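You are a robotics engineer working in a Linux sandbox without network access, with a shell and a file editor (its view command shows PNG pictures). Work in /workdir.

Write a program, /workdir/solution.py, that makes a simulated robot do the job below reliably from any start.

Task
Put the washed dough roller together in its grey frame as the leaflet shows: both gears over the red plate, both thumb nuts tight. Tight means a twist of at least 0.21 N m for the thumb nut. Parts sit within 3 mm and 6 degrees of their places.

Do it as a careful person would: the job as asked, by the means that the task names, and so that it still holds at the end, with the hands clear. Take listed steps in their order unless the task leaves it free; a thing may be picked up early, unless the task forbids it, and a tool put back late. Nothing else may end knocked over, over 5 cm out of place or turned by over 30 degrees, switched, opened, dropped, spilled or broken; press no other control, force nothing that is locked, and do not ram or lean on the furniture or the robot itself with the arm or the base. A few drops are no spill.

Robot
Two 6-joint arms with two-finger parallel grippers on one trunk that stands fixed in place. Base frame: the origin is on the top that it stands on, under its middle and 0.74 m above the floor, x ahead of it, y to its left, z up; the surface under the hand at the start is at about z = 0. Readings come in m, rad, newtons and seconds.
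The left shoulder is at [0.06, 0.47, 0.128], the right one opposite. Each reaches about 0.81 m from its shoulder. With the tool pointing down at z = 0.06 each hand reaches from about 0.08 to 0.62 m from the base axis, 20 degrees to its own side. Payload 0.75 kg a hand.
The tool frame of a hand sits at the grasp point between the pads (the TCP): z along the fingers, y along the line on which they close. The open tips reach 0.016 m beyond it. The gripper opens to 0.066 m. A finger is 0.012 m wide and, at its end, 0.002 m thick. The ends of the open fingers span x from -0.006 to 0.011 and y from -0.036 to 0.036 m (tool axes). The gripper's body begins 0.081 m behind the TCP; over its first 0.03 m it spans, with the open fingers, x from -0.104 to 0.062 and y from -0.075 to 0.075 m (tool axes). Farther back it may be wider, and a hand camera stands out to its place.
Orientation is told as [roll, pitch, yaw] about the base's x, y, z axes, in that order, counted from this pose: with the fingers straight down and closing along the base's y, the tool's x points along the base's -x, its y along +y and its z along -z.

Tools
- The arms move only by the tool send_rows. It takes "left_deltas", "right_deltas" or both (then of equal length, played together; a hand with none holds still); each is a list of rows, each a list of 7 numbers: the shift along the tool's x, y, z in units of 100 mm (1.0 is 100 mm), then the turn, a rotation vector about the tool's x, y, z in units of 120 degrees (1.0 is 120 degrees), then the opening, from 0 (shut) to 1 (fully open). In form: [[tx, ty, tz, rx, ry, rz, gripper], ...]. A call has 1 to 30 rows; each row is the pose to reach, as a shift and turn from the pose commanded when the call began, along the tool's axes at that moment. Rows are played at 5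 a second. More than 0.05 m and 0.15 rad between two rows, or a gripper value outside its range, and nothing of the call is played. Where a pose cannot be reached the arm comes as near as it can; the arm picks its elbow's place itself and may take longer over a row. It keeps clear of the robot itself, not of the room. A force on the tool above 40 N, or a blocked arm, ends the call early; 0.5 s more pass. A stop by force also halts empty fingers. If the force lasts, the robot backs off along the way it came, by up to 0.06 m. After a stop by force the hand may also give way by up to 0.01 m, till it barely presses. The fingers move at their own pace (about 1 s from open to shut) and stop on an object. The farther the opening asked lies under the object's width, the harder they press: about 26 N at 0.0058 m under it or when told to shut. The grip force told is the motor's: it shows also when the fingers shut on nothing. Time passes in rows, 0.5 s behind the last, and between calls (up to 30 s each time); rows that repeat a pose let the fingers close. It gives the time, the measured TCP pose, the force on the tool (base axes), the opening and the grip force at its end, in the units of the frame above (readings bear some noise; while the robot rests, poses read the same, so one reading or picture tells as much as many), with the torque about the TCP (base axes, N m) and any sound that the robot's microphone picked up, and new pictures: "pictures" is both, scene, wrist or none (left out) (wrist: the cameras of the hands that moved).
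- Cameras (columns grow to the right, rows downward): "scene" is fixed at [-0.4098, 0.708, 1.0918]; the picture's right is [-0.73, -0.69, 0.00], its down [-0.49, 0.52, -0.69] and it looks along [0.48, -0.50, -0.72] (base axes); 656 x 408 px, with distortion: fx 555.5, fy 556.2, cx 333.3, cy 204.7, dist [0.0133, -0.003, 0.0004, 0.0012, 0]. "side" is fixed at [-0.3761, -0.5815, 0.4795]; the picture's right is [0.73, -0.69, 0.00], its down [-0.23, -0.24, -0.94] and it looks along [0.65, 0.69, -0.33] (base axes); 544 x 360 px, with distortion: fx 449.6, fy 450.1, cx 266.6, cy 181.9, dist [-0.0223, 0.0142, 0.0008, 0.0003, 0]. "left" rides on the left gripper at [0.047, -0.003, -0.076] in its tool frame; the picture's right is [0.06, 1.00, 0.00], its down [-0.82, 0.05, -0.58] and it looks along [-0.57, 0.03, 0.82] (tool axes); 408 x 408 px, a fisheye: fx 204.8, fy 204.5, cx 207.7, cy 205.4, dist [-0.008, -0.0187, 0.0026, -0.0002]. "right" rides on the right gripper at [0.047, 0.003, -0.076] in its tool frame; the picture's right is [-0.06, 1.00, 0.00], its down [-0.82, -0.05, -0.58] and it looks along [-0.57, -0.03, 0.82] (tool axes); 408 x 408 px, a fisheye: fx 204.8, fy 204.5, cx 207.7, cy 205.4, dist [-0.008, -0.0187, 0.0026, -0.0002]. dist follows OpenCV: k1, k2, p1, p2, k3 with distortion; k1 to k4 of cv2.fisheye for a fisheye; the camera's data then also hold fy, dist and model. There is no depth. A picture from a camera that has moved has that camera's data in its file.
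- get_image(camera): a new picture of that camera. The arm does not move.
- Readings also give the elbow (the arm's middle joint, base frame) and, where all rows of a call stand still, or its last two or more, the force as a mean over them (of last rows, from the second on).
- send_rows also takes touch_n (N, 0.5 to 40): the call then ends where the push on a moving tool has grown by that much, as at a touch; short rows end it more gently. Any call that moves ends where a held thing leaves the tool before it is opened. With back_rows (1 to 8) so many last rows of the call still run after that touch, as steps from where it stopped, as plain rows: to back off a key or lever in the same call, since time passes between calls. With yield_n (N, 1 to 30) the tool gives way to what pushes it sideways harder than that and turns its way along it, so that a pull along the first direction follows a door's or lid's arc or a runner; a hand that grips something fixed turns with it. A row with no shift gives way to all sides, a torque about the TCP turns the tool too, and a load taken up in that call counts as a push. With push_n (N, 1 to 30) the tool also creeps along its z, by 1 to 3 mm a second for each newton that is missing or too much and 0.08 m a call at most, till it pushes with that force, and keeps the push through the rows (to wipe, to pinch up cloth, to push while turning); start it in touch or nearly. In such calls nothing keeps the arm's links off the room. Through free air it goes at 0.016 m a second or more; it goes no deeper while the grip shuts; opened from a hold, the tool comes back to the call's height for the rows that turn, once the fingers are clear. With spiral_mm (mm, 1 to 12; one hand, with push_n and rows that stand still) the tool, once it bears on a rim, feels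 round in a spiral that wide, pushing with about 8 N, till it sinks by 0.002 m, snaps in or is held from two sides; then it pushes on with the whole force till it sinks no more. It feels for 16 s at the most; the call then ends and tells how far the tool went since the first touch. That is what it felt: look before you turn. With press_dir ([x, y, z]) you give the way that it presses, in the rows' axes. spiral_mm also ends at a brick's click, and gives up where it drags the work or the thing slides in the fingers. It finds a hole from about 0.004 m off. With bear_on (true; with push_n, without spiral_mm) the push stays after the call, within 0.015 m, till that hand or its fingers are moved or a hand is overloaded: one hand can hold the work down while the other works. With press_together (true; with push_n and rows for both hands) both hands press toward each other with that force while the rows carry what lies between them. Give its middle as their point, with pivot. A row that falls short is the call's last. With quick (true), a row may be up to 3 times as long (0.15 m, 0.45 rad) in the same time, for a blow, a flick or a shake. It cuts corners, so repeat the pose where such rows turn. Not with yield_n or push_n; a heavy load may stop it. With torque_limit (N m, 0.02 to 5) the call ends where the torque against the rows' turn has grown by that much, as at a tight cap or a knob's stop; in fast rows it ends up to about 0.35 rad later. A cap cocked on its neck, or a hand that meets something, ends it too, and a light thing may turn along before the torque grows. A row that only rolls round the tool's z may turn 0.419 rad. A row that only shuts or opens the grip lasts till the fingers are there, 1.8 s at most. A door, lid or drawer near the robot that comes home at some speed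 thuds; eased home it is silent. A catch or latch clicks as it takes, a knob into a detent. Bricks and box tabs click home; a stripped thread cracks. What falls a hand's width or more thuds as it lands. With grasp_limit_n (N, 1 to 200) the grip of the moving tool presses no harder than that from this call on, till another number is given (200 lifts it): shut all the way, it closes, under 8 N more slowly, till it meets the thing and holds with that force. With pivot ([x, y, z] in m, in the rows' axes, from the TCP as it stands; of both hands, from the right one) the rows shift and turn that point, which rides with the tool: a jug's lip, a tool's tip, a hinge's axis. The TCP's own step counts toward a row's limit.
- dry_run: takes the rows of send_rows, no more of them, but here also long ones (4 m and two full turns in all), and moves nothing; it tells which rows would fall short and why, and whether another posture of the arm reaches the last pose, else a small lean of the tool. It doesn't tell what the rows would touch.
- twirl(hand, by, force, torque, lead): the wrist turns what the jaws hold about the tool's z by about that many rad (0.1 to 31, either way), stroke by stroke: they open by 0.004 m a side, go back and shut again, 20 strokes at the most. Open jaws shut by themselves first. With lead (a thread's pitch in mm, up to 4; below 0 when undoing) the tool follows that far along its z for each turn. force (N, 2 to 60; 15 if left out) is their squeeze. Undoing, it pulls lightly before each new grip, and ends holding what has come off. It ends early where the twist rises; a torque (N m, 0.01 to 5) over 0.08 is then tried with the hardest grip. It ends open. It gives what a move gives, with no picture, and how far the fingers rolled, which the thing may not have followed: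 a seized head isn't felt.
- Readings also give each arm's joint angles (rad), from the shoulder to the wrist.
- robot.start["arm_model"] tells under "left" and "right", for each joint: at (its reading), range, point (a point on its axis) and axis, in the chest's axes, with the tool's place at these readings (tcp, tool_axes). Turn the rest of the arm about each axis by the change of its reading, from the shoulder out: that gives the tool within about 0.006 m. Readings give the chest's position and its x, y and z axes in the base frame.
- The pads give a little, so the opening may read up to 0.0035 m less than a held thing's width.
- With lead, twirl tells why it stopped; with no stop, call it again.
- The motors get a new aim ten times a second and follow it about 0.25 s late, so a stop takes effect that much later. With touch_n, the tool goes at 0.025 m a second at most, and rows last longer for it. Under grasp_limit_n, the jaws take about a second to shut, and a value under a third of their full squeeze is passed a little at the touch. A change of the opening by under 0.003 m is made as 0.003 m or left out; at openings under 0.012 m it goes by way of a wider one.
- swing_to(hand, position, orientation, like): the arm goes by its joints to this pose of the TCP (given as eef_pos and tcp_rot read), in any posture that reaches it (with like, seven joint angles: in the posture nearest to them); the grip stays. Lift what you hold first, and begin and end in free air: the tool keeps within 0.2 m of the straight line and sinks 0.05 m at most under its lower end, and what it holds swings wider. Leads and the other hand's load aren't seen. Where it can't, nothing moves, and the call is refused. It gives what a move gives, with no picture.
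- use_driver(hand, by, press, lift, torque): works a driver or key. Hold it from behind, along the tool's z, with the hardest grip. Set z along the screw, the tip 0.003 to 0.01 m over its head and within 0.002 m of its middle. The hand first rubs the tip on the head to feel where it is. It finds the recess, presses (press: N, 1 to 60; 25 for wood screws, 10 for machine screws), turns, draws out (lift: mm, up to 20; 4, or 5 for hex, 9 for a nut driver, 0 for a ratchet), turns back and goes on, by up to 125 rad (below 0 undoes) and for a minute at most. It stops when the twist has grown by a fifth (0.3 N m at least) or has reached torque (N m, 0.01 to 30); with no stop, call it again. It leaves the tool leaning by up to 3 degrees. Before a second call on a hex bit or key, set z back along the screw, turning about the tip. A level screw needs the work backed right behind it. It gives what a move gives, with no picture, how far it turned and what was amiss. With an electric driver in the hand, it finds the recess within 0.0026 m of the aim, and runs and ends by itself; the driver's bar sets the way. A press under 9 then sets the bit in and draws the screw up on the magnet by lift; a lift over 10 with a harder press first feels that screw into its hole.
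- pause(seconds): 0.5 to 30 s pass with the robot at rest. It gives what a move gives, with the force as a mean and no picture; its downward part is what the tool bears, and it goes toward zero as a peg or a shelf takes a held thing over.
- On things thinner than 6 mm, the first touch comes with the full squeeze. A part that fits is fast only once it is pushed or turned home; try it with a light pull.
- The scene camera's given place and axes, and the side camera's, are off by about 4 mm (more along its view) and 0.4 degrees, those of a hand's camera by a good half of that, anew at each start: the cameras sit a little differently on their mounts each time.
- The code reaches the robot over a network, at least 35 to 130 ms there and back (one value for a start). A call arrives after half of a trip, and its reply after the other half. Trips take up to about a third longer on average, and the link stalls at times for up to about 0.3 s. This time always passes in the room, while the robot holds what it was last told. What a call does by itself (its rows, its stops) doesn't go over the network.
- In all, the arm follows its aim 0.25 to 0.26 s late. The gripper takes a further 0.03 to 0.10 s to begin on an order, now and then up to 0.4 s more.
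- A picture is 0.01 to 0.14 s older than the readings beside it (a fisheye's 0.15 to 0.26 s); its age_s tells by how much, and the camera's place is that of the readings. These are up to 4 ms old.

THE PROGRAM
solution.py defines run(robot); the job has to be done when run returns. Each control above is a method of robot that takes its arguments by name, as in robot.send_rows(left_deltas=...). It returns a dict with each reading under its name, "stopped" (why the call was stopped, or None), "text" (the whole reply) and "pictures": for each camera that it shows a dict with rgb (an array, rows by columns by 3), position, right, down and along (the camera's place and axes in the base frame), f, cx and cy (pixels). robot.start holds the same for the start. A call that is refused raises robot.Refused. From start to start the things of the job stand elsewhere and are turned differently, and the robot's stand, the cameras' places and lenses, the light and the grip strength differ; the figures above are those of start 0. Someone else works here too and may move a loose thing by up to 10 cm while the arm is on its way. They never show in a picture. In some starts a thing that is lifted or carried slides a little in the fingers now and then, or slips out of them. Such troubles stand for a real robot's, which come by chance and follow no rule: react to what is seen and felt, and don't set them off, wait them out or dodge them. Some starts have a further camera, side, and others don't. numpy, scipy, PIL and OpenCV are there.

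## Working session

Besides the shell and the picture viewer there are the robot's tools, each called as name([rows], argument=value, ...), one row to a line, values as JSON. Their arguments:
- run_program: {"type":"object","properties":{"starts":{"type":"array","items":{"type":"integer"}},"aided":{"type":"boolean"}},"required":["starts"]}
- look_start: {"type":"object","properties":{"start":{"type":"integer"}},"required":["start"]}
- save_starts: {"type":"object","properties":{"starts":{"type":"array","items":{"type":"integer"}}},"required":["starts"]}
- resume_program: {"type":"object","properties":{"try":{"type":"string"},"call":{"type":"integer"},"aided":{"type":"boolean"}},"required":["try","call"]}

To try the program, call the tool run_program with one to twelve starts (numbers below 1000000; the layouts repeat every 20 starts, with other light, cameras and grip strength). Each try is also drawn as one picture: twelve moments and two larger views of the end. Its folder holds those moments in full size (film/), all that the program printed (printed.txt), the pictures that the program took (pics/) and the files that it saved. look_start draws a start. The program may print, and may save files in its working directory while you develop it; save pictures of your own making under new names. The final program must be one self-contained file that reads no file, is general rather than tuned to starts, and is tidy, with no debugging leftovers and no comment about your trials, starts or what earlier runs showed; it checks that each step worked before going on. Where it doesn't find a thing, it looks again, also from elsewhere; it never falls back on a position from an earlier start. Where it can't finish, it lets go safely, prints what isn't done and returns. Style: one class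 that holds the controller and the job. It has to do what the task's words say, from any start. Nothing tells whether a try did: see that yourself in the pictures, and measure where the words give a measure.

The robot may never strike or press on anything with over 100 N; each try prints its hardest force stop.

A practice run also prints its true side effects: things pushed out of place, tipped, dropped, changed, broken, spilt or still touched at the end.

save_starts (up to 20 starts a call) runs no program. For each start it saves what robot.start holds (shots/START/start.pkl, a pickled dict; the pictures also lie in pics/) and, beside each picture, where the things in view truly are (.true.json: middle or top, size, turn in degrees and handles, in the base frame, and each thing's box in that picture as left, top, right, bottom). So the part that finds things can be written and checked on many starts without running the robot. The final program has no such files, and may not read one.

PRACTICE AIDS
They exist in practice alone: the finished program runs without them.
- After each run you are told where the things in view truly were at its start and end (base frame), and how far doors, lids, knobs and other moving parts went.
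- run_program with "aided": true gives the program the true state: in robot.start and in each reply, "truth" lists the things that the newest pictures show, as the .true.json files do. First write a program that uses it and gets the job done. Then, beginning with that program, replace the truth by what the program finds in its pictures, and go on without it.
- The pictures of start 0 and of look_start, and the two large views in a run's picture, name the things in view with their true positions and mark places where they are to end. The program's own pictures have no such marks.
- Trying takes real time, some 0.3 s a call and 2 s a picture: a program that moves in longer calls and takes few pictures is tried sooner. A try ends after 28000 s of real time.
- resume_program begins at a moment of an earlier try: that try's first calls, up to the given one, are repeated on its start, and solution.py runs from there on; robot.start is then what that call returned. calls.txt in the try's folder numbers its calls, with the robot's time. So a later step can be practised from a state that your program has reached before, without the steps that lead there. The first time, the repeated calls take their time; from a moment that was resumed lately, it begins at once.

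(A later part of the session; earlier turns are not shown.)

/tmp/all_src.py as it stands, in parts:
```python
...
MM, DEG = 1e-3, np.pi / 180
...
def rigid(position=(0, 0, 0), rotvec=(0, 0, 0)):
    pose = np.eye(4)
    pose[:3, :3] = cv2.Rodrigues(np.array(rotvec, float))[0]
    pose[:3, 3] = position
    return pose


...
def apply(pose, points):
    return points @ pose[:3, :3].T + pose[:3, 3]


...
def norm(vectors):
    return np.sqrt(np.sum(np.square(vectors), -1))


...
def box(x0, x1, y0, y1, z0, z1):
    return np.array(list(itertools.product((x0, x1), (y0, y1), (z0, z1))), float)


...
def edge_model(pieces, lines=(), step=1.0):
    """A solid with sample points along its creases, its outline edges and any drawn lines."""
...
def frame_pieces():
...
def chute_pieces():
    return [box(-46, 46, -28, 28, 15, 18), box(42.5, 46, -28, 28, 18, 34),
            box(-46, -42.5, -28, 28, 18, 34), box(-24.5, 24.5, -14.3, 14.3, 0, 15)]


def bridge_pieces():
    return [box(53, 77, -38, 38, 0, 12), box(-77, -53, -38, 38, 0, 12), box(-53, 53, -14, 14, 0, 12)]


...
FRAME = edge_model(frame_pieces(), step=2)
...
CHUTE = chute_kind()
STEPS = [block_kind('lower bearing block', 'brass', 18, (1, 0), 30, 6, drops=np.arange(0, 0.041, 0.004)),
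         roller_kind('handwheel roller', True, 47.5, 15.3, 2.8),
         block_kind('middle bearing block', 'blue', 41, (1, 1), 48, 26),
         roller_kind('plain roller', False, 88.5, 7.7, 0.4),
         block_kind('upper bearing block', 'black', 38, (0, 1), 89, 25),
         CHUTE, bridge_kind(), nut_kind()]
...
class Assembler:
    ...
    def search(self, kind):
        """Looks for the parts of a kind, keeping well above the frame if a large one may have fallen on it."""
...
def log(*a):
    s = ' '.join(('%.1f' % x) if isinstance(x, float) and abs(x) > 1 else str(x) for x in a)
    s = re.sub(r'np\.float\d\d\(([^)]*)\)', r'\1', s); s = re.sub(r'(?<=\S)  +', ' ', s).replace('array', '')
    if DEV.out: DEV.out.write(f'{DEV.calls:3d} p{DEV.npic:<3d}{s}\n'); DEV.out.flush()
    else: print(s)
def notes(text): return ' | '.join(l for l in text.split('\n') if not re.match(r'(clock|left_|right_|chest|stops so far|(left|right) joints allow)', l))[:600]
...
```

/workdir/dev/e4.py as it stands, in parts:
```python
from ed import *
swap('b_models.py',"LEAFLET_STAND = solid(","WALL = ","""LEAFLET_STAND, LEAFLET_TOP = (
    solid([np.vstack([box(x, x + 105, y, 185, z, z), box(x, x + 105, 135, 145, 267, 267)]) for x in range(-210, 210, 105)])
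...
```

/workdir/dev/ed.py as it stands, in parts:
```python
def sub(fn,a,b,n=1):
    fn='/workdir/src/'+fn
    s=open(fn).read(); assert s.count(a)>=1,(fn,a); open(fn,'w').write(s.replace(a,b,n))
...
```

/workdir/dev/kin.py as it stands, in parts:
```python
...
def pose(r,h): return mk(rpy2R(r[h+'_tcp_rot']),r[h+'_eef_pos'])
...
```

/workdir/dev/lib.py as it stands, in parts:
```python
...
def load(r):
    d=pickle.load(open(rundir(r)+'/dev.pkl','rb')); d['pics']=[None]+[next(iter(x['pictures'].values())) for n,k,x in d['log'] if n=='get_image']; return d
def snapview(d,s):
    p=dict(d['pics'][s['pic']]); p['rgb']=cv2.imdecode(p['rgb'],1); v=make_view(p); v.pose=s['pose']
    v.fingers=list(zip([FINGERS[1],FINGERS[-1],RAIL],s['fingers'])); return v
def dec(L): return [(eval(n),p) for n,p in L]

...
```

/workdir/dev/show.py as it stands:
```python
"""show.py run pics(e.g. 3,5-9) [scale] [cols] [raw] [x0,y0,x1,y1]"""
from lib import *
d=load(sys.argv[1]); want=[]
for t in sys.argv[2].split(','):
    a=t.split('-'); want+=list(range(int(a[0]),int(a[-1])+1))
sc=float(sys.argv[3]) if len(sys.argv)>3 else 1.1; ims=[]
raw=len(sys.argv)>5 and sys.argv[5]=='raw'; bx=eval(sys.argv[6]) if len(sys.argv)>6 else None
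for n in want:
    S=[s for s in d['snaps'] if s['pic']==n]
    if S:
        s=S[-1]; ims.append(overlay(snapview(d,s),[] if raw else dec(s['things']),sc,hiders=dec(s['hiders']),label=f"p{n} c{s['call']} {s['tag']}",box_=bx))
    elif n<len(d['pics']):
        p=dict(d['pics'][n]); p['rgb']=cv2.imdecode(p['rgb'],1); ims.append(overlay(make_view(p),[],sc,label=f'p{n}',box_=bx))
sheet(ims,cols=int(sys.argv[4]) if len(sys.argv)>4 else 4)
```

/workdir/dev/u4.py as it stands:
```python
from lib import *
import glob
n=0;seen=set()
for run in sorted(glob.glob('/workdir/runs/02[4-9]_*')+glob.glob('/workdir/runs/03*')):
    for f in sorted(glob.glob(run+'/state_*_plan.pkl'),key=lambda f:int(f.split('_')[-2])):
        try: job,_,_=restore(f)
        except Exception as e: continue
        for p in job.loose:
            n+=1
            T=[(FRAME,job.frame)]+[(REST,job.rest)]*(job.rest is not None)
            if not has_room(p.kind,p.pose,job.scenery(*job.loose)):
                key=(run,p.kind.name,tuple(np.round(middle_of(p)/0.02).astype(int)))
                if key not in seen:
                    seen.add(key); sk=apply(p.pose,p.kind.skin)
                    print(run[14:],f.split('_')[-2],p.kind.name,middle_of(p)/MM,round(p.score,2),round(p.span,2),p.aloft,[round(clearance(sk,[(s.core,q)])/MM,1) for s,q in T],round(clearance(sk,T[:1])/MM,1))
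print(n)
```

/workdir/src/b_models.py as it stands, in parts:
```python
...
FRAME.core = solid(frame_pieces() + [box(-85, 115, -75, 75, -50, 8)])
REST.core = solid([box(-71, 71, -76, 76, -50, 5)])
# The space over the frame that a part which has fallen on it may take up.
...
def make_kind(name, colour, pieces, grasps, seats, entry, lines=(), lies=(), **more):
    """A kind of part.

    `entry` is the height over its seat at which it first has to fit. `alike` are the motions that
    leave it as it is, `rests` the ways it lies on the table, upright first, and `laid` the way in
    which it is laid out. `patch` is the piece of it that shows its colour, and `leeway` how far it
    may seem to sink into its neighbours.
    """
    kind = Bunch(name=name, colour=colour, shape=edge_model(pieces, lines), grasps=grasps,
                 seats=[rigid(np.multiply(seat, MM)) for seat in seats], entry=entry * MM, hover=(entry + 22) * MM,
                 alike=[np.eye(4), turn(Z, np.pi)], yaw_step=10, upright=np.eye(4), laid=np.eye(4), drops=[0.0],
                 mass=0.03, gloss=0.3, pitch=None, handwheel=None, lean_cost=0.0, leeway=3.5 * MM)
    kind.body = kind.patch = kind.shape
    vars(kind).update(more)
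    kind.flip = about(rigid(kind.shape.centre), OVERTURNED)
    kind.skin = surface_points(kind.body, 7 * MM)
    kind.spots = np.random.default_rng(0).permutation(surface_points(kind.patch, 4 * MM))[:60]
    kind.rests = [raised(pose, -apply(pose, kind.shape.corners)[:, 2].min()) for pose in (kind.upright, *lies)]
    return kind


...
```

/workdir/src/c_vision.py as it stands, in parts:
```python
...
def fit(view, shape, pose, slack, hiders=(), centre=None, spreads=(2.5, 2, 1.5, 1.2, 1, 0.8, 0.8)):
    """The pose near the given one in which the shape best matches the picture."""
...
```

```bash
cd /workdir/dev && python - <<'E'
from ed import *
sub('b_models.py','box(-71, 71, -76, 76, -50, 5)','box(-71, 71, -76, 76, -50, 7)')
sub('b_models.py','leeway=3.5 * MM','leeway=4 * MM')
E
python u4.py | wc -l; cd .. && python build.py dev
```

```text
18
2426 lines
```

run_program(starts=[165,175,178,155])

```text
start 165: the program ran to its end; ended at 1084 s after 671 calls; force stops 0; side effects: none; picture: runs/042_start165/film.png
truly, at the start (base frame, m): lower bearing block middle [0.23, -0.327, 0.009], turned 158.0 degrees; lower bearing block middle [0.464, -0.49, 0.009], turned -113.0 degrees; middle bearing block middle [0.463, -0.402, 0.021], turned -66.0 degrees; middle bearing block middle [0.194, -0.188, 0.021], turned -125.0 degrees; upper bearing block middle [0.552, -0.362, 0.019], turned -59.0 degrees; upper bearing block middle [0.373, -0.405, 0.019], turned 140.0 degrees; handwheel roller middle [0.163, 0.159, 0.036], turned -89.0 degrees; plain roller middle [0.253, 0.168, 0.036], turned -89.0 degrees; dough chute middle [0.516, 0.232, 0.017], turned -38.0 degrees; dough chute middle [0.369, -0.302, 0.017], turned 163.0 degrees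; bridge bar middle [0.461, -0.034, 0.006], turned -89.0 degrees; thumb nut middle [0.461, 0.139, 0.008], turned 4.0 degrees; thumb nut middle [0.133, -0.287, 0.008], turned -146.0 degrees; roller rest middle [0.207, 0.174, 0.02], turned -89.0 degrees
truly, at the end (base frame, m): lower bearing block middle [0.32, -0.015, 0.039], turned 90.0 degrees; lower bearing block middle [0.32, -0.145, 0.039], turned 90.0 degrees; middle bearing block middle [0.32, -0.145, 0.069], turned -90.0 degrees; middle bearing block middle [0.32, -0.015, 0.069], turned -90.0 degrees; upper bearing block middle [0.32, -0.145, 0.108], turned 90.0 degrees; upper bearing block middle [0.32, -0.015, 0.108], turned -90.0 degrees; handwheel roller middle [0.321, -0.094, 0.048], turned -90.0 degrees; plain roller middle [0.321, -0.086, 0.089], turned -90.0 degrees; dough chute middle [0.267, -0.08, 0.063], turned -90.0 degrees; dough chute middle [0.373, -0.08, 0.063], turned 90.0 degrees; bridge bar middle [0.32, -0.081, 0.134], turned -90.0 degrees; thumb nut middle [0.293, -0.015, 0.148], turned 57.0 degrees; thumb nut middle [0.347, -0.145, 0.148], turned 35.0 degrees; roller rest middle [0.209, 0.173, 0.02], turned -89.0 degrees
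Done. The thumb nuts took 0.31 and 0.34 N m.
calls 671 pics 83 cpu 91

start 175: the program ran to its end; ended at 1239 s after 762 calls; force stops 0; side effects: none; picture: runs/042_start175/film.png
truly, at the start (base frame, m): lower bearing block middle [0.536, -0.435, 0.009], turned -49.0 degrees; lower bearing block middle [0.186, -0.053, 0.009], turned 94.0 degrees; middle bearing block middle [0.39, 0.13, 0.021], turned -26.0 degrees; middle bearing block middle [0.361, -0.358, 0.021], turned -73.0 degrees; upper bearing block middle [0.552, -0.359, 0.019], turned -111.0 degrees; upper bearing block middle [0.238, -0.25, 0.019], turned 107.0 degrees; handwheel roller middle [0.174, 0.255, 0.036], turned -111.0 degrees; plain roller middle [0.262, 0.232, 0.036], turned -111.0 degrees; dough chute middle [0.402, 0.261, 0.017], turned -31.0 degrees; dough chute middle [0.474, -0.26, 0.017], turned 86.0 degrees; bridge bar middle [0.46, -0.042, 0.006], turned -86.0 degrees; thumb nut middle [0.586, 0.279, 0.008], turned 38.0 degrees; thumb nut middle [0.434, -0.356, 0.008], turned -133.0 degrees; roller rest middle [0.221, 0.253, 0.02], turned -111.0 degrees
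truly, at the end (base frame, m): lower bearing block middle [0.32, -0.095, 0.039], turned -90.0 degrees; lower bearing block middle [0.32, 0.035, 0.039], turned -90.0 degrees; middle bearing block middle [0.32, 0.035, 0.069], turned -90.0 degrees; middle bearing block middle [0.32, -0.095, 0.069], turned -90.0 degrees; upper bearing block middle [0.32, 0.035, 0.108], turned -90.0 degrees; upper bearing block middle [0.32, -0.095, 0.108], turned -90.0 degrees; handwheel roller middle [0.32, -0.044, 0.048], turned -90.0 degrees; plain roller middle [0.321, -0.036, 0.089], turned -90.0 degrees; dough chute middle [0.267, -0.03, 0.063], turned 90.0 degrees; dough chute middle [0.373, -0.03, 0.063], turned -89.0 degrees; bridge bar middle [0.32, -0.029, 0.134], turned -90.0 degrees; thumb nut middle [0.293, 0.035, 0.148], turned 28.0 degrees; thumb nut middle [0.347, -0.095, 0.148], turned -31.0 degrees; roller rest middle [0.221, 0.253, 0.02], turned -111.0 degrees
Done. The thumb nuts took 0.45 and 0.37 N m.
calls 762 pics 116 cpu 87

start 178: the program ran to its end; ended at 1044 s after 662 calls; force stops 0; side effects: none; picture: runs/042_start178/film.png
truly, at the start (base frame, m): lower bearing block middle [0.405, -0.291, 0.009], turned -140.0 degrees; lower bearing block middle [0.35, -0.363, 0.009], turned 95.0 degrees; middle bearing block middle [0.166, 0.082, 0.021], turned 29.0 degrees; middle bearing block middle [0.137, -0.046, 0.021], turned -59.0 degrees; upper bearing block middle [0.422, 0.087, 0.019], turned 133.0 degrees; upper bearing block middle [0.539, -0.413, 0.019], turned -167.0 degrees; handwheel roller middle [0.185, 0.251, 0.036], turned -118.0 degrees; plain roller middle [0.268, 0.216, 0.036], turned -118.0 degrees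; dough chute middle [0.345, -0.222, 0.017], turned 178.0 degrees; dough chute middle [0.443, -0.43, 0.017], turned 90.0 degrees; bridge bar middle [0.467, -0.03, 0.006], turned -90.0 degrees; thumb nut middle [0.387, 0.204, 0.008], turned -159.0 degrees; thumb nut middle [0.209, -0.275, 0.008], turned 157.0 degrees; roller rest middle [0.23, 0.243, 0.02], turned -118.0 degrees
truly, at the end (base frame, m): lower bearing block middle [0.32, 0.035, 0.039], turned 90.0 degrees; lower bearing block middle [0.32, -0.095, 0.039], turned 90.0 degrees; middle bearing block middle [0.32, 0.035, 0.069], turned 90.0 degrees; middle bearing block middle [0.32, -0.095, 0.069], turned 90.0 degrees; upper bearing block middle [0.32, 0.035, 0.108], turned -90.0 degrees; upper bearing block middle [0.32, -0.095, 0.108], turned 90.0 degrees; handwheel roller middle [0.32, -0.044, 0.048], turned -90.0 degrees; plain roller middle [0.32, -0.037, 0.089], turned -90.0 degrees; dough chute middle [0.373, -0.03, 0.063], turned 90.0 degrees; dough chute middle [0.267, -0.03, 0.063], turned -90.0 degrees; bridge bar middle [0.32, -0.031, 0.134], turned -90.0 degrees; thumb nut middle [0.293, 0.035, 0.148], turned 173.0 degrees; thumb nut middle [0.347, -0.095, 0.148], turned -31.0 degrees; roller rest middle [0.231, 0.243, 0.02], turned -119.0 degrees
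The middle bearing block slipped out of the fingers.
Done. The thumb nuts took 0.49 and 0.39 N m.
calls 662 pics 87 cpu 79

start 155: the program ran to its end; ended at 1117 s after 702 calls; force stops 0; side effects: none; picture: runs/042_start155/film.png
truly, at the start (base frame, m): lower bearing block middle [0.536, -0.435, 0.009], turned -49.0 degrees; lower bearing block middle [0.186, -0.053, 0.009], turned 94.0 degrees; middle bearing block middle [0.39, 0.13, 0.021], turned -26.0 degrees; middle bearing block middle [0.361, -0.358, 0.021], turned -73.0 degrees; upper bearing block middle [0.552, -0.359, 0.019], turned -111.0 degrees; upper bearing block middle [0.238, -0.25, 0.019], turned 107.0 degrees; handwheel roller middle [0.174, 0.256, 0.036], turned -111.0 degrees; plain roller middle [0.262, 0.232, 0.036], turned -111.0 degrees; dough chute middle [0.402, 0.261, 0.017], turned -31.0 degrees; dough chute middle [0.474, -0.26, 0.017], turned 86.0 degrees; bridge bar middle [0.46, -0.042, 0.006], turned -86.0 degrees; thumb nut middle [0.586, 0.279, 0.008], turned 38.0 degrees; thumb nut middle [0.434, -0.356, 0.008], turned -133.0 degrees; roller rest middle [0.221, 0.253, 0.02], turned -111.0 degrees
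truly, at the end (base frame, m): lower bearing block middle [0.32, -0.095, 0.039], turned -90.0 degrees; lower bearing block middle [0.32, 0.035, 0.039], turned -90.0 degrees; middle bearing block middle [0.32, 0.035, 0.069], turned -90.0 degrees; middle bearing block middle [0.32, -0.095, 0.069], turned -90.0 degrees; upper bearing block middle [0.32, -0.095, 0.108], turned 90.0 degrees; upper bearing block middle [0.32, 0.035, 0.108], turned -90.0 degrees; handwheel roller middle [0.32, -0.045, 0.048], turned -90.0 degrees; plain roller middle [0.321, -0.037, 0.089], turned -90.0 degrees; dough chute middle [0.267, -0.03, 0.063], turned 90.0 degrees; dough chute middle [0.373, -0.03, 0.063], turned 90.0 degrees; bridge bar middle [0.321, -0.03, 0.134], turned -90.0 degrees; thumb nut middle [0.293, 0.035, 0.148], turned 16.0 degrees; thumb nut middle [0.347, -0.095, 0.148], turned 18.0 degrees; roller rest middle [0.221, 0.253, 0.02], turned -111.0 degrees
Done. The thumb nuts took 0.37 and 0.31 N m.
calls 702 pics 87 cpu 77
```

```bash
cd /workdir/dev && python sum.py 042 20; grep -n "PLAN\|loose thumb\|CHECKPOINT search" ../runs/042_start175/log.txt | cut -c1-150
```

```text
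042_start155
 63 p23   entered [ -2.1 -2.9 -97.7 -0.8 1.2 -0.4] entry 98.0 <lower bearing>
 69 p24   entered [ -2.1 -2. -93.7 -0.5 0.7 -0.3] entry 98.0 <lower bearing>
 71 p25   held 0.79 0.65 0.88 [ 0.9 -0. -2. 0.1 6.3 -0.4] w 22.4 <lower bearing>
288 p63   held 0.82 0.99 0.57 [-0. 0.3 4.9 -0. 1. -0.1] w 3.0 <dough chute>
302 p65   unlist dough chute [ 477.3 -267.1] 0.13 0.19 0.06 <dough chute>
305 p66   unlist dough chute [ 451.7 -208.9] 0.47 0.85 0.44 <dough chute>
547 p80   screwed 0.37 base 0.06 h -2.5 strained 0.66 <thumb nut>
042_start165
295 p62   unlist dough chute [ 511.2 232.8] 0.41 0.13 0.16 <dough chute>
527 p79   entered [ 0.2 0.4 -11.5 0.7 0.3 0. ] entry 16.0 <thumb nut>
042_start175
 66 p23   entered [ -1.7 -3.1 -97.4 -0.8 1. -0.7] entry 98.0 <lower bearing>
299 p64   held 0.84 0.98 0.62 [-1.4 0.4 3.6 0.2 -0.5 0.2] w 2.9 <dough chute>
313 p67   unlist bridge bar [461.2 -47.2] 0.63 0.54 0.49 <bridge bar>
402 p79   screwed 0.01 base 0.07 h 6.7 strained 3.0 <thumb nut>
407 p80   check thumb nut 0.47 0.0 0.14 0.86 [-0.2 0.8 -1.1 7.1 5. -0.2] <thumb nut>
409 p81   check thumb nut 0.56 0.0 0.17 1.0 [-0.9 -0.5 34.6 0.5 0.9 -0.2] <thumb nut>
412 p82   check thumb nut 0.36 0.0 0.11 1.0 [ 0.2 0. 18.4 -0.9 -2.7 -0.1] <thumb nut>
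412 p82 ! absent thumb nut <thumb nut>
429 p85   entered [ -0.5 0.5 -16.1 1.2 0.6 0. ] entry 16.0 <thumb nut>
560 p87 NO PLAN thumb nut 0 [] [7] <thumb nut>
042_start178
103 p32   entered [-0. 1.9 -5.4 0.9 0. 0. ] entry 6.0 <handwheel roller>
123 p35   check handwheel roller 0.71 0.02 0.58 0.85 [-1.6 -0.2 2.6 0.1 0.7 0.4] <handwheel roller>
154 p40 STOP send_rows stopped in row 6 (right hand): the held thing left the tool; the commanded pose is now the measured one at [132.6 -45. 89.7] w  <middle bearing>
154 p40 SLIP middle bearing block [135.1 -43.7 47.4] <middle bearing>
298 p66   close look 0.8 [-3.7 8.7 0. 0. 0. -1.1] z -3.2 <dough chute>
353 p76   unlist thumb nut [ 209.9 -274.4] 0.3 0.0 0.09 <thumb nut>
355 p77   unlist thumb nut [ 229.1 -229. ] 0.34 0.27 0.16 <thumb nut>
32: 40 p18   loose thumb nut [ 433.5 -360.9 8. ] 0.79 0.29 
33: 40 p18   loose thumb nut [ 586.4 276.2 8. ] 0.78 0.36 
37: 40 p18 PLAN lower bearing block right from [ 535.4 -439.7 -0. ] to [ 65. 0.] via None cost 6.0=1.2+4.8+0.0 tilt 40 drop 8.0
57: 76 p25 PLAN lower bearing block left from [188.2 -56.8 -0. ] to [-65. 0.] via None cost 9.8=0.1+9.7+0.0 tilt 10 drop 24.0
71:106 p29 PLAN handwheel roller left from [ 180.8 265.1 36. ] to [ 0.6 0. ] via None cost 10.5=1.2+9.3+0.0 tilt 20 drop 0.0
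96:135 p34 PLAN middle bearing block right from [ 362.4 -363.2 -0. ] to [ 65. 0.] via None cost 4.0=0.0+4.0+0.0 tilt 0 drop 0.0
111:159 p38 PLAN middle bearing block left from [ 391.8 126.4 0. ] to [-65. 0.] via None cost 4.2=0.0+4.2+0.0 tilt 0 drop 0.0
126:180 p42 PLAN plain roller left from [ 265. 233.6 36. ] to [ 0.6 0. ] via None cost 0.6=0.3+0.3+0.0 tilt 20 drop 0.0
154:212 p47 PLAN upper bearing block right from [ 240.6 -256. -0. ] to [ 65. 0.] via None cost 5.4=0.0+5.4+0.0 tilt 0 drop 0.0
169:238 p51 PLAN upper bearing block right from [ 550.1 -366. -0. ] to [-65. 0.] via None cost 6.1=0.7+5.5+0.0 tilt 30 drop 0.0
186:263 p57 PLAN dough chute left from [ 403.5 258.1 0. ] to [ 0. -53.] via None cost 0.7=0.3+0.4+0.0 tilt 20 drop 0.0
202:285 p61 PLAN dough chute right from [ 469.9 -265.8 -0. ] to [ 0. 53.] via None cost 2.3=0.1+0.7+1.6 tilt 10 drop 0.0
219:310 p66 PLAN bridge bar right from [461.2 -47.2 -0. ] to [ 0. 0.] via None cost 2.4=2.1+0.3+0.0 tilt 20 drop 0.0
225:319 p69 PLAN bridge bar right from [462.7 -48.9 0. ] to [ 0. 0.] via None cost 2.0=1.9+0.1+0.0 tilt 10 drop 0.0
241:347 p74 PLAN thumb nut right from [ 433.2 -359.3 -0. ] to [ 65. 27.] via None cost 1.0=0.0+1.0+0.0 tilt 0 drop 0.0
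265:412 p82 PLAN thumb nut left from [ 586.4 276.2 0. ] to [-65. -27.] via None cost 2.7=1.5+1.2+0.0 tilt 0 drop 0.0
292:560 p87 NO PLAN thumb nut 0 [] [7]
306:588 p100CHECKPOINT search cpu 76 clock 986
316:605 p108PLAN thumb nut right from [ 431.9 -567.8 0. ] to [ 65. 27.] via None cost 1.0=0.0+1.0+0.0 tilt 0 drop 0.0
```

```bash
cd /workdir/dev && sed -n 241,266p ../runs/042_start175/log.txt | cut -c1-170; python - <<'E'
from lib import *
d=load('042_start175')
for i,(n,k,r) in enumerate(d['log']):
    if 358<=i<=404 and n=='send_rows':
        rows=np.array(k.get('right_deltas',[[0]*7]))
        print(i,len(rows),rows[-1]*[100,100,100,120,120,120,1],np.array(r['right_eef_pos'])*1e3,'w %.1f'%(r['right_gripper_width']*1e3),np.array(r['right_ft_force']).round(0),notes(r['text'])[:80])
E
python show.py 042_start175 75-82 0.95 4
```

```text
347 p74 PLAN thumb nut right from [ 433.2 -359.3 -0. ] to [ 65. 27.] via None cost 1.0=0.0+1.0+0.0 tilt 0 drop 0.0
349 p75   close look 0.78 [ 1. -0.5 -0. 0. 0. -1. ] z -6.4
351 p76   close look 0.78 [ 0.1 0.5 0. 0. 0. -6.5] z -6.2
353 p77   close look 0.77 [-0.3 -0. -0. 0. 0. -5.8] z -5.7
356 p77   settle 1 [ 0.6 -0.1 0.2 0.2 -0.4 0.2]
358 p77   gripped 29.1 [ 1. 0.3 0.2 0.3 -0.5 0.2]
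360 p78   held 0.78 0.9 0.86 [-0.4 0.3 -0. -0. 0.7 -0. ] w 29.1
362 p78 CHECKPOINT set_in cpu 70 clock 669
363 p79   held 0.76 0.93 0.87 [ 0.2 -0.1 -0.4 -0. 0.5 -0.1] w 29.1
363 p79   frame 0.58 0.18 [-1. -0.3 6.7 0. 1. 1. ]
372 p79   settle 8 [-0.6 0. -0.4 -0.2 -0.1 0.1]
373 p79   entered [-0.3 -0.1 -7.8 -0.3 0.1 -0.1] entry 16.0
385 p79   settle 0 [ 0.5 -0.5 1. -0.2 0.1 -0.1]
392 p79   settle 1 [ 0.2 0.1 -0.5 -0.1 0.1 0.5]
399 p79   settle 1 [-0.1 -0.6 -0.1 -0.2 0.2 0.2]
402 p79   screwed 0.013 base 0.072 h 6.7 strained 3.0
407 p80   frame 0.69 0.44 [ 1.1 -1.6 -2.9 0.1 -0.1 0.1]
407 p80   check thumb nut 0.47 0.0 0.14 0.86 [-0.2 0.8 -1.1 7.1 5. -0.2]
409 p81   frame 0.68 0.45 [-0.2 -2.5 -2.3 -0.2 -0.1 -0.2]
409 p81   check thumb nut 0.56 0.0 0.17 1.0 [-0.9 -0.5 34.6 0.5 0.9 -0.2]
412 p82   frame 0.75 0.11 [-2.4 -1. 0.2 -0.2 0.3 -0.2]
412 p82   check thumb nut 0.36 0.0 0.11 1.0 [ 0.2 0. 18.4 -0.9 -2.7 -0.1]
412 p82 ! absent thumb nut
412 p82 CHECKPOINT plan cpu 71 clock 739
412 p82 PLAN thumb nut left from [ 586.4 276.2 0. ] to [-65. -27.] via None cost 2.7=1.5+1.2+0.0 tilt 0 drop 0.0
416 p83   close look 0.78 [-0.3 -0.1 -0. 0. -0. 3.7] z -3.0
358 3 [ 0.  0.  0.  0.  0.  0.  0.] [ 433.2 -356.2   20.7] w 29.1 [-0.  1. -0.] 
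359 6 [  0.39   6.58 -54.41  -0.79  -1.02  -0.88   0.  ] [ 431.9 -355.1   65. ] w 29.1 [ -1.  -1. -10.] 
361 22 [  87.55  247.49 -109.34   -7.72    2.28 -167.16    0.  ] [ 362.5 -117.2  212.6] w 29.1 [-13. -14.  -9.] 
362 5 [-24.13  -7.34  -4.71   1.08   0.93 -16.14   0.  ] [344.9 -98.5 206.4] w 29.1 [ 15.  17.   6.] 
364 3 [ 3.59  3.36 11.94  1.29 -0.55 -0.28  0.  ] [ 346.2 -101.   194.1] w 29.1 [ 15.  17.   5.] 
365 2 [ 1.11 -1.99  6.87 -0.42 -0.81  0.29  0.  ] [ 345.2 -100.   194.2] w 29.1 [ 3.  4. -0.] 
366 2 [ 0.84  0.62  0.11 -0.16  0.26 -0.36  0.  ] [ 346.  -100.6  194.1] w 29.1 [ 4.  5.  1.] 
367 2 [-0.7  -0.73 -0.05  0.16 -0.2   0.24  0.  ] [ 346.  -100.6  194.1] w 29.1 [ 0.  1. -1.] 
368 2 [-0.06 -0.05 -0.    0.02 -0.02 -0.    0.  ] [ 346.  -100.6  194.2] w 29.1 [ 2.  1. -2.] 
369 2 [-0.07 -0.06 -0.1   0.01 -0.02 -0.    0.  ] [ 346.  -100.6  194.2] w 29.1 [ 2.  2. -1.] 
370 2 [-0.06 -0.05 -0.    0.01 -0.02 -0.    0.  ] [ 346.  -100.6  194.2] w 29.1 [ 3.  2. -2.] 
371 2 [-0.06 -0.05 -0.    0.01 -0.02 -0.    0.  ] [ 346.  -100.6  194.2] w 29.1 [ 1.  1. -1.] 
372 2 [-0.06 -0.05 -0.    0.01 -0.02 -0.    0.  ] [ 346.  -100.6  194.2] w 29.1 [ 1.  2. -2.] 
373 7 [ 2.38  2.69 28.26 -1.5  -0.62  0.15  0.  ] [ 345.8 -100.3  181.6] w 29.1 [  8.   6.  16.] 
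374 7 [ 0.    0.    0.   -0.    0.   85.94  0.  ] [ 347.1 -100.8  181.8] w 29.1 [  6.   3.  15.] 
375 7 [  0.     0.     0.     0.     0.    85.94   0.  ] [ 347.1 -100.5  181.6] w 29.1 [-2. -5.  8.] 
376 7 [ 0.    0.   -0.    0.   -0.   85.94  0.  ] [ 347.4 -100.7  181.5] w 29.1 [ 2. -0. 10.] 
377 4 [ 0.    0.    0.    0.   -0.   43.27  0.  ] [ 347.3 -100.7  181.4] w 29.1 [-0. -2.  7.] 
378 2 [  0.65   0.54 -15.52  -0.44   1.85  -0.07   0.  ] [ 347.5 -100.9  181.6] w 29.1 [ 8.  7.  7.] 
379 3 [ 0.    0.    0.    0.    0.    0.    0.64] [ 347.7 -100.5  181.2] w 41.9 [ 7.  8.  3.] 
380 3 [  0.31  -4.36 -31.8   -0.27   1.57  -0.42   0.64] [ 347.2 -101.2  202.9] w 41.9 [-1. -0. -8.] 
381 2 [-3.75 -3.48  6.34 -0.72 -0.75 -0.35  0.64] [ 344.2 -100.4  201.4] w 41.9 [ 16.  17.   5.] 
382 7 [   0.      0.      0.     -0.      0.   -158.      0.64] [ 342.1 -100.4  201.7] w 41.9 [  8.  10.   1.] 
383 7 [   0.     -0.     -0.      0.     -0.   -158.      0.64] [ 342.6 -100.1  201.9] w 41.9 [ 14.  16.   6.] 
384 2 [  0.    -0.     0.    -0.    -0.   -22.57   0.64] [342.7 -99.9 202. ] w 41.9 [ 15.  15.   6.] 
385 4 [ 2.8   6.88 38.33 -0.33 -2.25  0.93  0.64] [ 343.5 -100.2  179.7] w 41.9 [ 3.  4.  5.] 
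386 2 [ -0.71  -3.32 -10.78   0.29   1.53  -0.26   0.64] [ 342.7 -101.2  180. ] w 41.9 [ 1.  0. -2.] 
387 3 [ 0.  0.  0.  0.  0.  0.  0.] [ 342.8 -101.2  180. ] w 0.0 [ 1.  2. -1.] 
388 7 [ 0.    0.   -0.   -0.   -0.   85.94  0.  ] [ 343.4 -100.   181.3] w 0.0 [ 3.  4.  0.] 
389 2 [-0.42 -0.06 -1.55  0.15 -0.16 -0.23  0.  ] [ 343.  -100.5  181.3] w 0.0 [-2. -2. -4.] 
390 3 [ 0.    0.    0.    0.    0.    0.    0.64] [ 343.  -100.5  181.3] w 41.3 [-4. -2. -4.] 
391 5 [  0.     0.     0.     0.     0.   -85.68   0.64] [342.8 -99.9 181.3] w 41.3 [ 4.  3.  0.] 
392 2 [-0.04  1.44  0.05 -0.42 -0.07  0.48  0.64] [ 343.8 -100.8  181.2] w 41.3 [ 2.  2.  0.] 
393 2 [-0.12 -0.48 -0.07  0.23 -0.1   0.08  0.64] [ 343.8 -100.8  181.2] w 41.3 [ 0.  2. -1.] 
394 3 [ 0.  0.  0.  0.  0.  0.  0.] [ 343.8 -100.8  181.2] w 0.0 [ 1.  2.  0.] 
395 7 [ 0.    0.    0.   -0.    0.   85.94  0.  ] [ 342.9 -101.   181.9] w 0.0 [-7. -7. -6.] 
396 2 [-0.53  0.81 -0.63 -0.19 -0.04 -0.19  0.  ] [ 343.  -101.   181.9] w 0.0 [-1. -1. -3.] 
397 3 [ 0.    0.    0.    0.    0.    0.    0.64] [ 343.  -101.   181.9] w 41.6 [ 1.  2.  0.] 
398 5 [  0.     0.     0.     0.    -0.   -86.33   0.64] [ 341.8 -101.2  181.9] w 41.6 [-7. -8. -8.] 
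399 2 [ 2.89  1.86 10.47 -0.46 -0.75  0.6   0.64] [ 344.1 -100.1  180.8] w 41.6 [-10. -10.  -5.] 
400 2 [-1.6  -1.53 -9.42  0.42  1.01 -0.33  0.64] [ 344.  -100.5  180. ] w 41.6 [-2. -2. -6.] 
401 3 [ 0.  0.  0.  0.  0.  0.  0.] [ 344.  -100.5  180. ] w 0.0 [-2. -2. -3.] 
402 7 [  0.     0.     0.     0.     0.    85.94   0.  ] [ 343.1 -100.4  180.3] w 0.0 [-6. -5. -6.] 
403 2 [-0.38  0.95  0.56 -0.34 -0.16 -0.46  0.  ] [ 343.1 -100.4  180.3] w 0.0 [ 2.  2. -1.] 
404 3 [ 0.    0.    0.    0.    0.    0.    0.24] [ 343.1 -100.4  180.3] w 16.0 [ 1.  2. -1.] 
```

View /workdir/v/a.png

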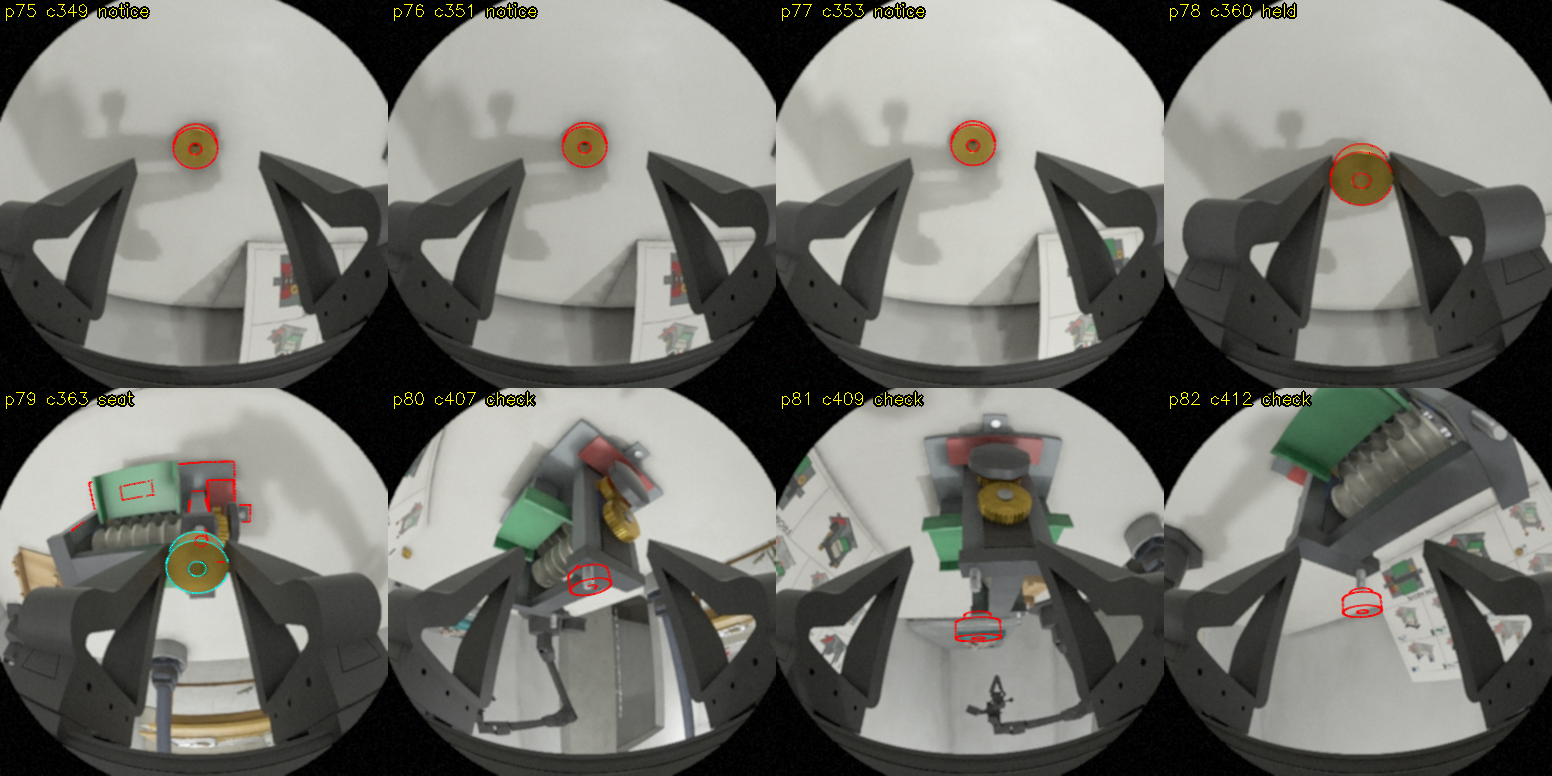

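```bash
cd /workdir/dev && sed -n 333,339p ../src/e_job.py && cat > u7.py <<'E'
import glob,re,numpy as np
R=[]
for f in sorted(glob.glob('/workdir/runs/0[234]*/log.txt')):
    if int(f[14:17])<24: continue
    nut=False; cur=[]
    for l in open(f):
        b=re.sub(r'^ *\d+ p\d+ *','',l).strip(); nums=[float(x) for x in re.findall(r'-?\d+\.\d*(?:e-?\d+)?',b)]
        if b.startswith('PLAN'): nut='thumb' in b; cur=[]
        if not nut: continue
        if b.startswith('frame'): fr=nums; pic=int(re.search(r'p(\d+)',l).group(1))
        if b.startswith('entered'): cur.append((f[14:-8],pic,fr[0],fr[1],fr[2],fr[3],fr[4],-nums[2]))
        if b.startswith('screwed') and cur:
            for i,c in enumerate(cur): R.append(c+(nums[2],nums[0],i==len(cur)-1))
            cur=[]
import pickle; pickle.dump(R,open('/tmp/nuts.pkl','wb'))
A=np.array([r[2:] for r in R],float); np.set_printoptions(precision=2,suppress=True,linewidth=160)
L=A[:,-1]>0
print(len(A),L.sum())
for i,n in enumerate('q shown dx dy dz entered hend twist'.split()): print(n,np.percentile(A[L,i],[0,2,10,50,90,98,100]))
for r in R:
    if not r[-1] or r[2]<.62 or abs(r[8])>2 or abs(r[6])>4: print(r)
E
python u7.py
```

```text
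    def fit_frame(self, view, pose, hiders=(), rough=False):
        slack, spreads = [4 * MM] * 3 + [0.012] * 3, (5, 4, 3, 2, 1.5, 1.2, 1, 0.8, 0.7)
        if rough:
            slack, spreads = [0.02] * 3 + [0.06] * 3, (9, 8, 7, 6, 5, 4) + spreads
        return fit(view, FRAME, pose, slack, hiders, rigid(view.pose[:3, 3]), spreads)

    def sight_frame(self, arm, view):
112 99
q [0.57 0.6  0.72 0.79 0.82 0.83 0.84]
shown [0.09 0.11 0.13 0.17 0.2  0.23 0.24]
dx [-2.   -1.8  -0.72 -0.2   0.62  1.2   1.7 ]
dy [-1.9  -1.51 -0.82  0.    1.    1.9   2.6 ]
dz [-2.2  -1.91 -1.22  0.    1.3   4.18  6.7 ]
entered [ 4.7   4.7   5.76  7.4   8.44  9.54 10.6 ]
hend [-3.   -2.81 -1.82 -0.13  0.87  2.81  6.7 ]
twist [0.01 0.29 0.3  0.35 0.42 0.49 0.56]
('026_start125', 77, 0.57, 0.23, 0.1, 0.3, 4.1, 4.7, -2.8, 0.381, True)
('026_start129', 79, 0.83, 0.1, -0.1, 0.6, -1.3, 13.4, -1.4, 0.293, False)
('026_start132', 75, 0.77, 0.18, -0.3, -0.2, -0.2, 12.7, -0.13, 0.339, False)
('026_start132', 83, 0.8, 0.13, 0.9, 1.1, -0.3, 15.3, 0.32, 0.346, False)
('026_start134', 70, 0.79, 0.17, -0.3, -0.2, 0.1, 12.5, -0.06, 0.376, False)
('028_start136', 75, 0.8, 0.17, -0.0, -0.9, 1.7, 4.8, -2.7, 0.371, True)
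('028_start141', 102, 0.81, 0.16, 0.4, -0.2, -0.4, 15.8, 3.0, 0.308, False)
('028_start141', 103, 0.82, 0.15, 0.0, 0.2, -0.8, 10.6, 3.0, 0.308, True)
('028_start143', 84, 0.7, 0.19, -1.6, 0.0, 3.5, 13.6, -3.0, 0.318, False)
('028_start143', 85, 0.65, 0.22, -1.8, 0.1, 6.2, 5.6, -3.0, 0.318, True)
('028_start143', 92, 0.8, 0.18, -0.9, -0.1, -0.6, 12.8, -1.4, 0.334, False)
('028_start144', 76, 0.75, 0.17, -1.1, 0.5, -1.9, 10.5, 2.8, 0.29, True)
('028_start147', 78, 0.76, 0.16, 0.3, 1.2, 0.3, 15.4, -0.32, 0.407, False)
('028_start147', 79, 0.76, 0.17, -0.3, 1.1, 3.0, 11.0, -0.32, 0.407, False)
('028_start147', 80, 0.76, 0.17, 0.5, 0.9, 0.3, 15.9, -0.32, 0.407, False)
('035_start136', 33, 0.78, 0.17, 0.5, 1.3, 1.8, 5.2, -2.4, 0.322, True)
('036_start155', 86, 0.6, 0.22, -0.7, -1.7, 2.2, 4.7, -2.8, 0.343, True)
('036_start155', 90, 0.81, 0.15, -0.4, -0.8, 0.3, 4.7, -3.0, 0.338, True)
('036_start156', 72, 0.61, 0.24, 1.2, 1.6, 0.7, 5.5, -2.1, 0.392, True)
('036_start157', 85, 0.76, 0.18, 0.2, 2.0, 2.6, 4.8, -2.7, 0.299, True)
('036_start159', 76, 0.8, 0.17, -0.6, -0.2, 0.7, 14.6, -0.54, 0.37, False)
('042_start155', 80, 0.7, 0.19, -1.8, -1.2, 1.9, 5.2, -2.5, 0.375, True)
('042_start165', 79, 0.84, 0.12, -0.4, -1.8, -3.5, 11.5, 0.32, 0.338, False)
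('042_start175', 79, 0.58, 0.18, -1.0, -0.3, 6.7, 7.8, 6.7, 0.013, True)
('042_start175', 85, 0.83, 0.17, 0.0, -0.7, -0.2, 16.1, -0.03, 0.449, False)
```

```bash
cd /workdir/dev && cat > u8.py <<'E'
from lib import *
R=pickle.load(open('/tmp/nuts.pkl','rb')); C=[]; last=None
for r in R:
    if r[0]!=last: d=load(r[0]); last=r[0]
    S=[s for s in d['snaps'] if s['pic']==r[1] and s['tag']=='seat']
    if S: C.append((r,S[-1],{'pics':{r[1]:d['pics'][r[1]]}}))
pickle.dump(C,open('/tmp/nutcases.pkl','wb')); print(len(C))
E
python u8.py; cat > u9.py <<'E'
from lib import *
C=pickle.load(open('/tmp/nutcases.pkl','rb'))
BR=STEPS[6]
CAP=edge_model(frame_pieces()+[p+Z*128 for p in bridge_pieces()],step=2)
CAP2=edge_model(frame_pieces()+[p+Z*128 for p in bridge_pieces()]+[p+[0,53*s,45.6] for p in chute_pieces() for s in (1,-1)],step=2)
SP=(5,4,3,2,1.5,1.2,1,.8,.7); SL=[4*MM]*3+[.012]*3
out=[]
for r,s,d in C:
    v=snapview(d,s); (_,old),(nsh,nut)=dec(s['things']); H=dec(s['hiders']); F=H[0][1]
    seat=min(STEPS[7].seats,key=lambda q:norm((F@q-nut)[:3,3])); H=H[1:]+[(nsh,nut)]
    eye=rigid(v.pose[:3,3]); res=[]
    H1=[h for h in H if h[0] is not BR.body]; H2=[h for h in H1 if h[0] is not CHUTE.body]
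    a=fit(v,CAP,F,SL,H1,eye,SP); b=fit(v,CAP2,F,SL,H2,eye,SP)
    top=rigid((a.pose@seat)[:3,3])
    c=fit(v,FRAME,a.pose,[MM,MM,.4*MM]+[.006]*3,H,top,(2,1.5,1.2,1,.8,.7))
    e=fit(v,FRAME,b.pose,[MM,MM,.4*MM]+[.006]*3,H,top,(2,1.5,1.2,1,.8,.7))
    out.append([[*(apply(f.pose@seat,Z*.016)-apply(old@seat,Z*.016))/MM,f.quality] for f in (a,b,c,e)])
out=np.array(out); ent=np.array([c[0][7] for c in C]); ok=np.array([c[0][-1] and c[0][9]>.2 for c in C])
pickle.dump(out,open('/tmp/nutout.pkl','wb'))
print('old',ent[ok].mean(),ent[ok].std(),np.percentile(ent[ok],[0,2,98,100]),ent[~ok])
for i in range(4):
    n=ent-out[:,i,2]; print(i,round(n[ok].mean(),2),round(n[ok].std(),2),np.percentile(n[ok],[0,2,98,100]),n[~ok],'q',np.percentile(out[:,i,3],[0,5,50]),'lat ok',np.percentile(norm(out[ok,i,:2]),[50,90,100]),'lat fail',norm(out[~ok,i,:2]))
E
time python u9.py
```

```text
112
old 7.310204081632653 1.1566568464291835 [  4.7    4.7    9.56  10.6 ] [ 13.4  12.7  15.3  12.5  15.8  13.6  12.8  15.4  11.   15.9  14.6  11.5   7.8  16.1]
0 7.61 1.05 [  4.83   5.97  10.75  10.91] [ 13.48  12.35  15.69  13.01  16.45  16.1   11.97  15.55  13.35  15.69  15.    11.04  14.94  16.63] q [ 0.68  0.71  0.76] lat ok [ 0.79  1.29  2.22] lat fail [ 0.66  0.47  1.32  0.74  1.37  0.33  1.42  0.52  1.42  1.04  0.44  0.97  1.78  0.91]
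1 7.85 0.93 [  5.11   6.39  10.72  10.92] [ 14.45  12.96  15.97  13.41  16.66  16.38  12.82  15.84  13.53  15.84  15.45  10.53  15.2   16.73] q [ 0.69  0.71  0.76] lat ok [ 0.88  1.37  2.25] lat fail [ 0.33  0.46  1.16  0.73  1.12  0.73  1.62  0.87  1.61  1.29  0.59  1.14  2.14  0.71]
2 7.61 1.02 [  4.81   6.03  10.69  10.78] [ 13.45  12.39  15.73  12.93  16.6   16.02  12.01  15.65  13.09  15.54  14.92  11.1   14.95  16.56] q [ 0.66  0.71  0.79] lat ok [ 0.32  0.66  2.25] lat fail [ 0.31  0.2   0.38  0.21  1.61  0.27  0.86  0.09  0.62  0.43  0.16  0.37  1.07  0.22]
3 7.81 0.92 [  5.06   6.37  10.58  10.83] [ 14.38  12.9   15.94  13.24  16.77  16.31  12.64  15.69  13.22  15.65  15.26  10.69  15.17  16.65] q [ 0.66  0.7   0.79] lat ok [ 0.35  0.76  2.34] lat fail [ 0.37  0.13  0.36  0.28  1.43  0.41  0.95  0.65  0.85  0.66  0.29  0.53  1.45  0.26]
real	0m13.634s
user	0m16.060s
sys	0m0.228s
```

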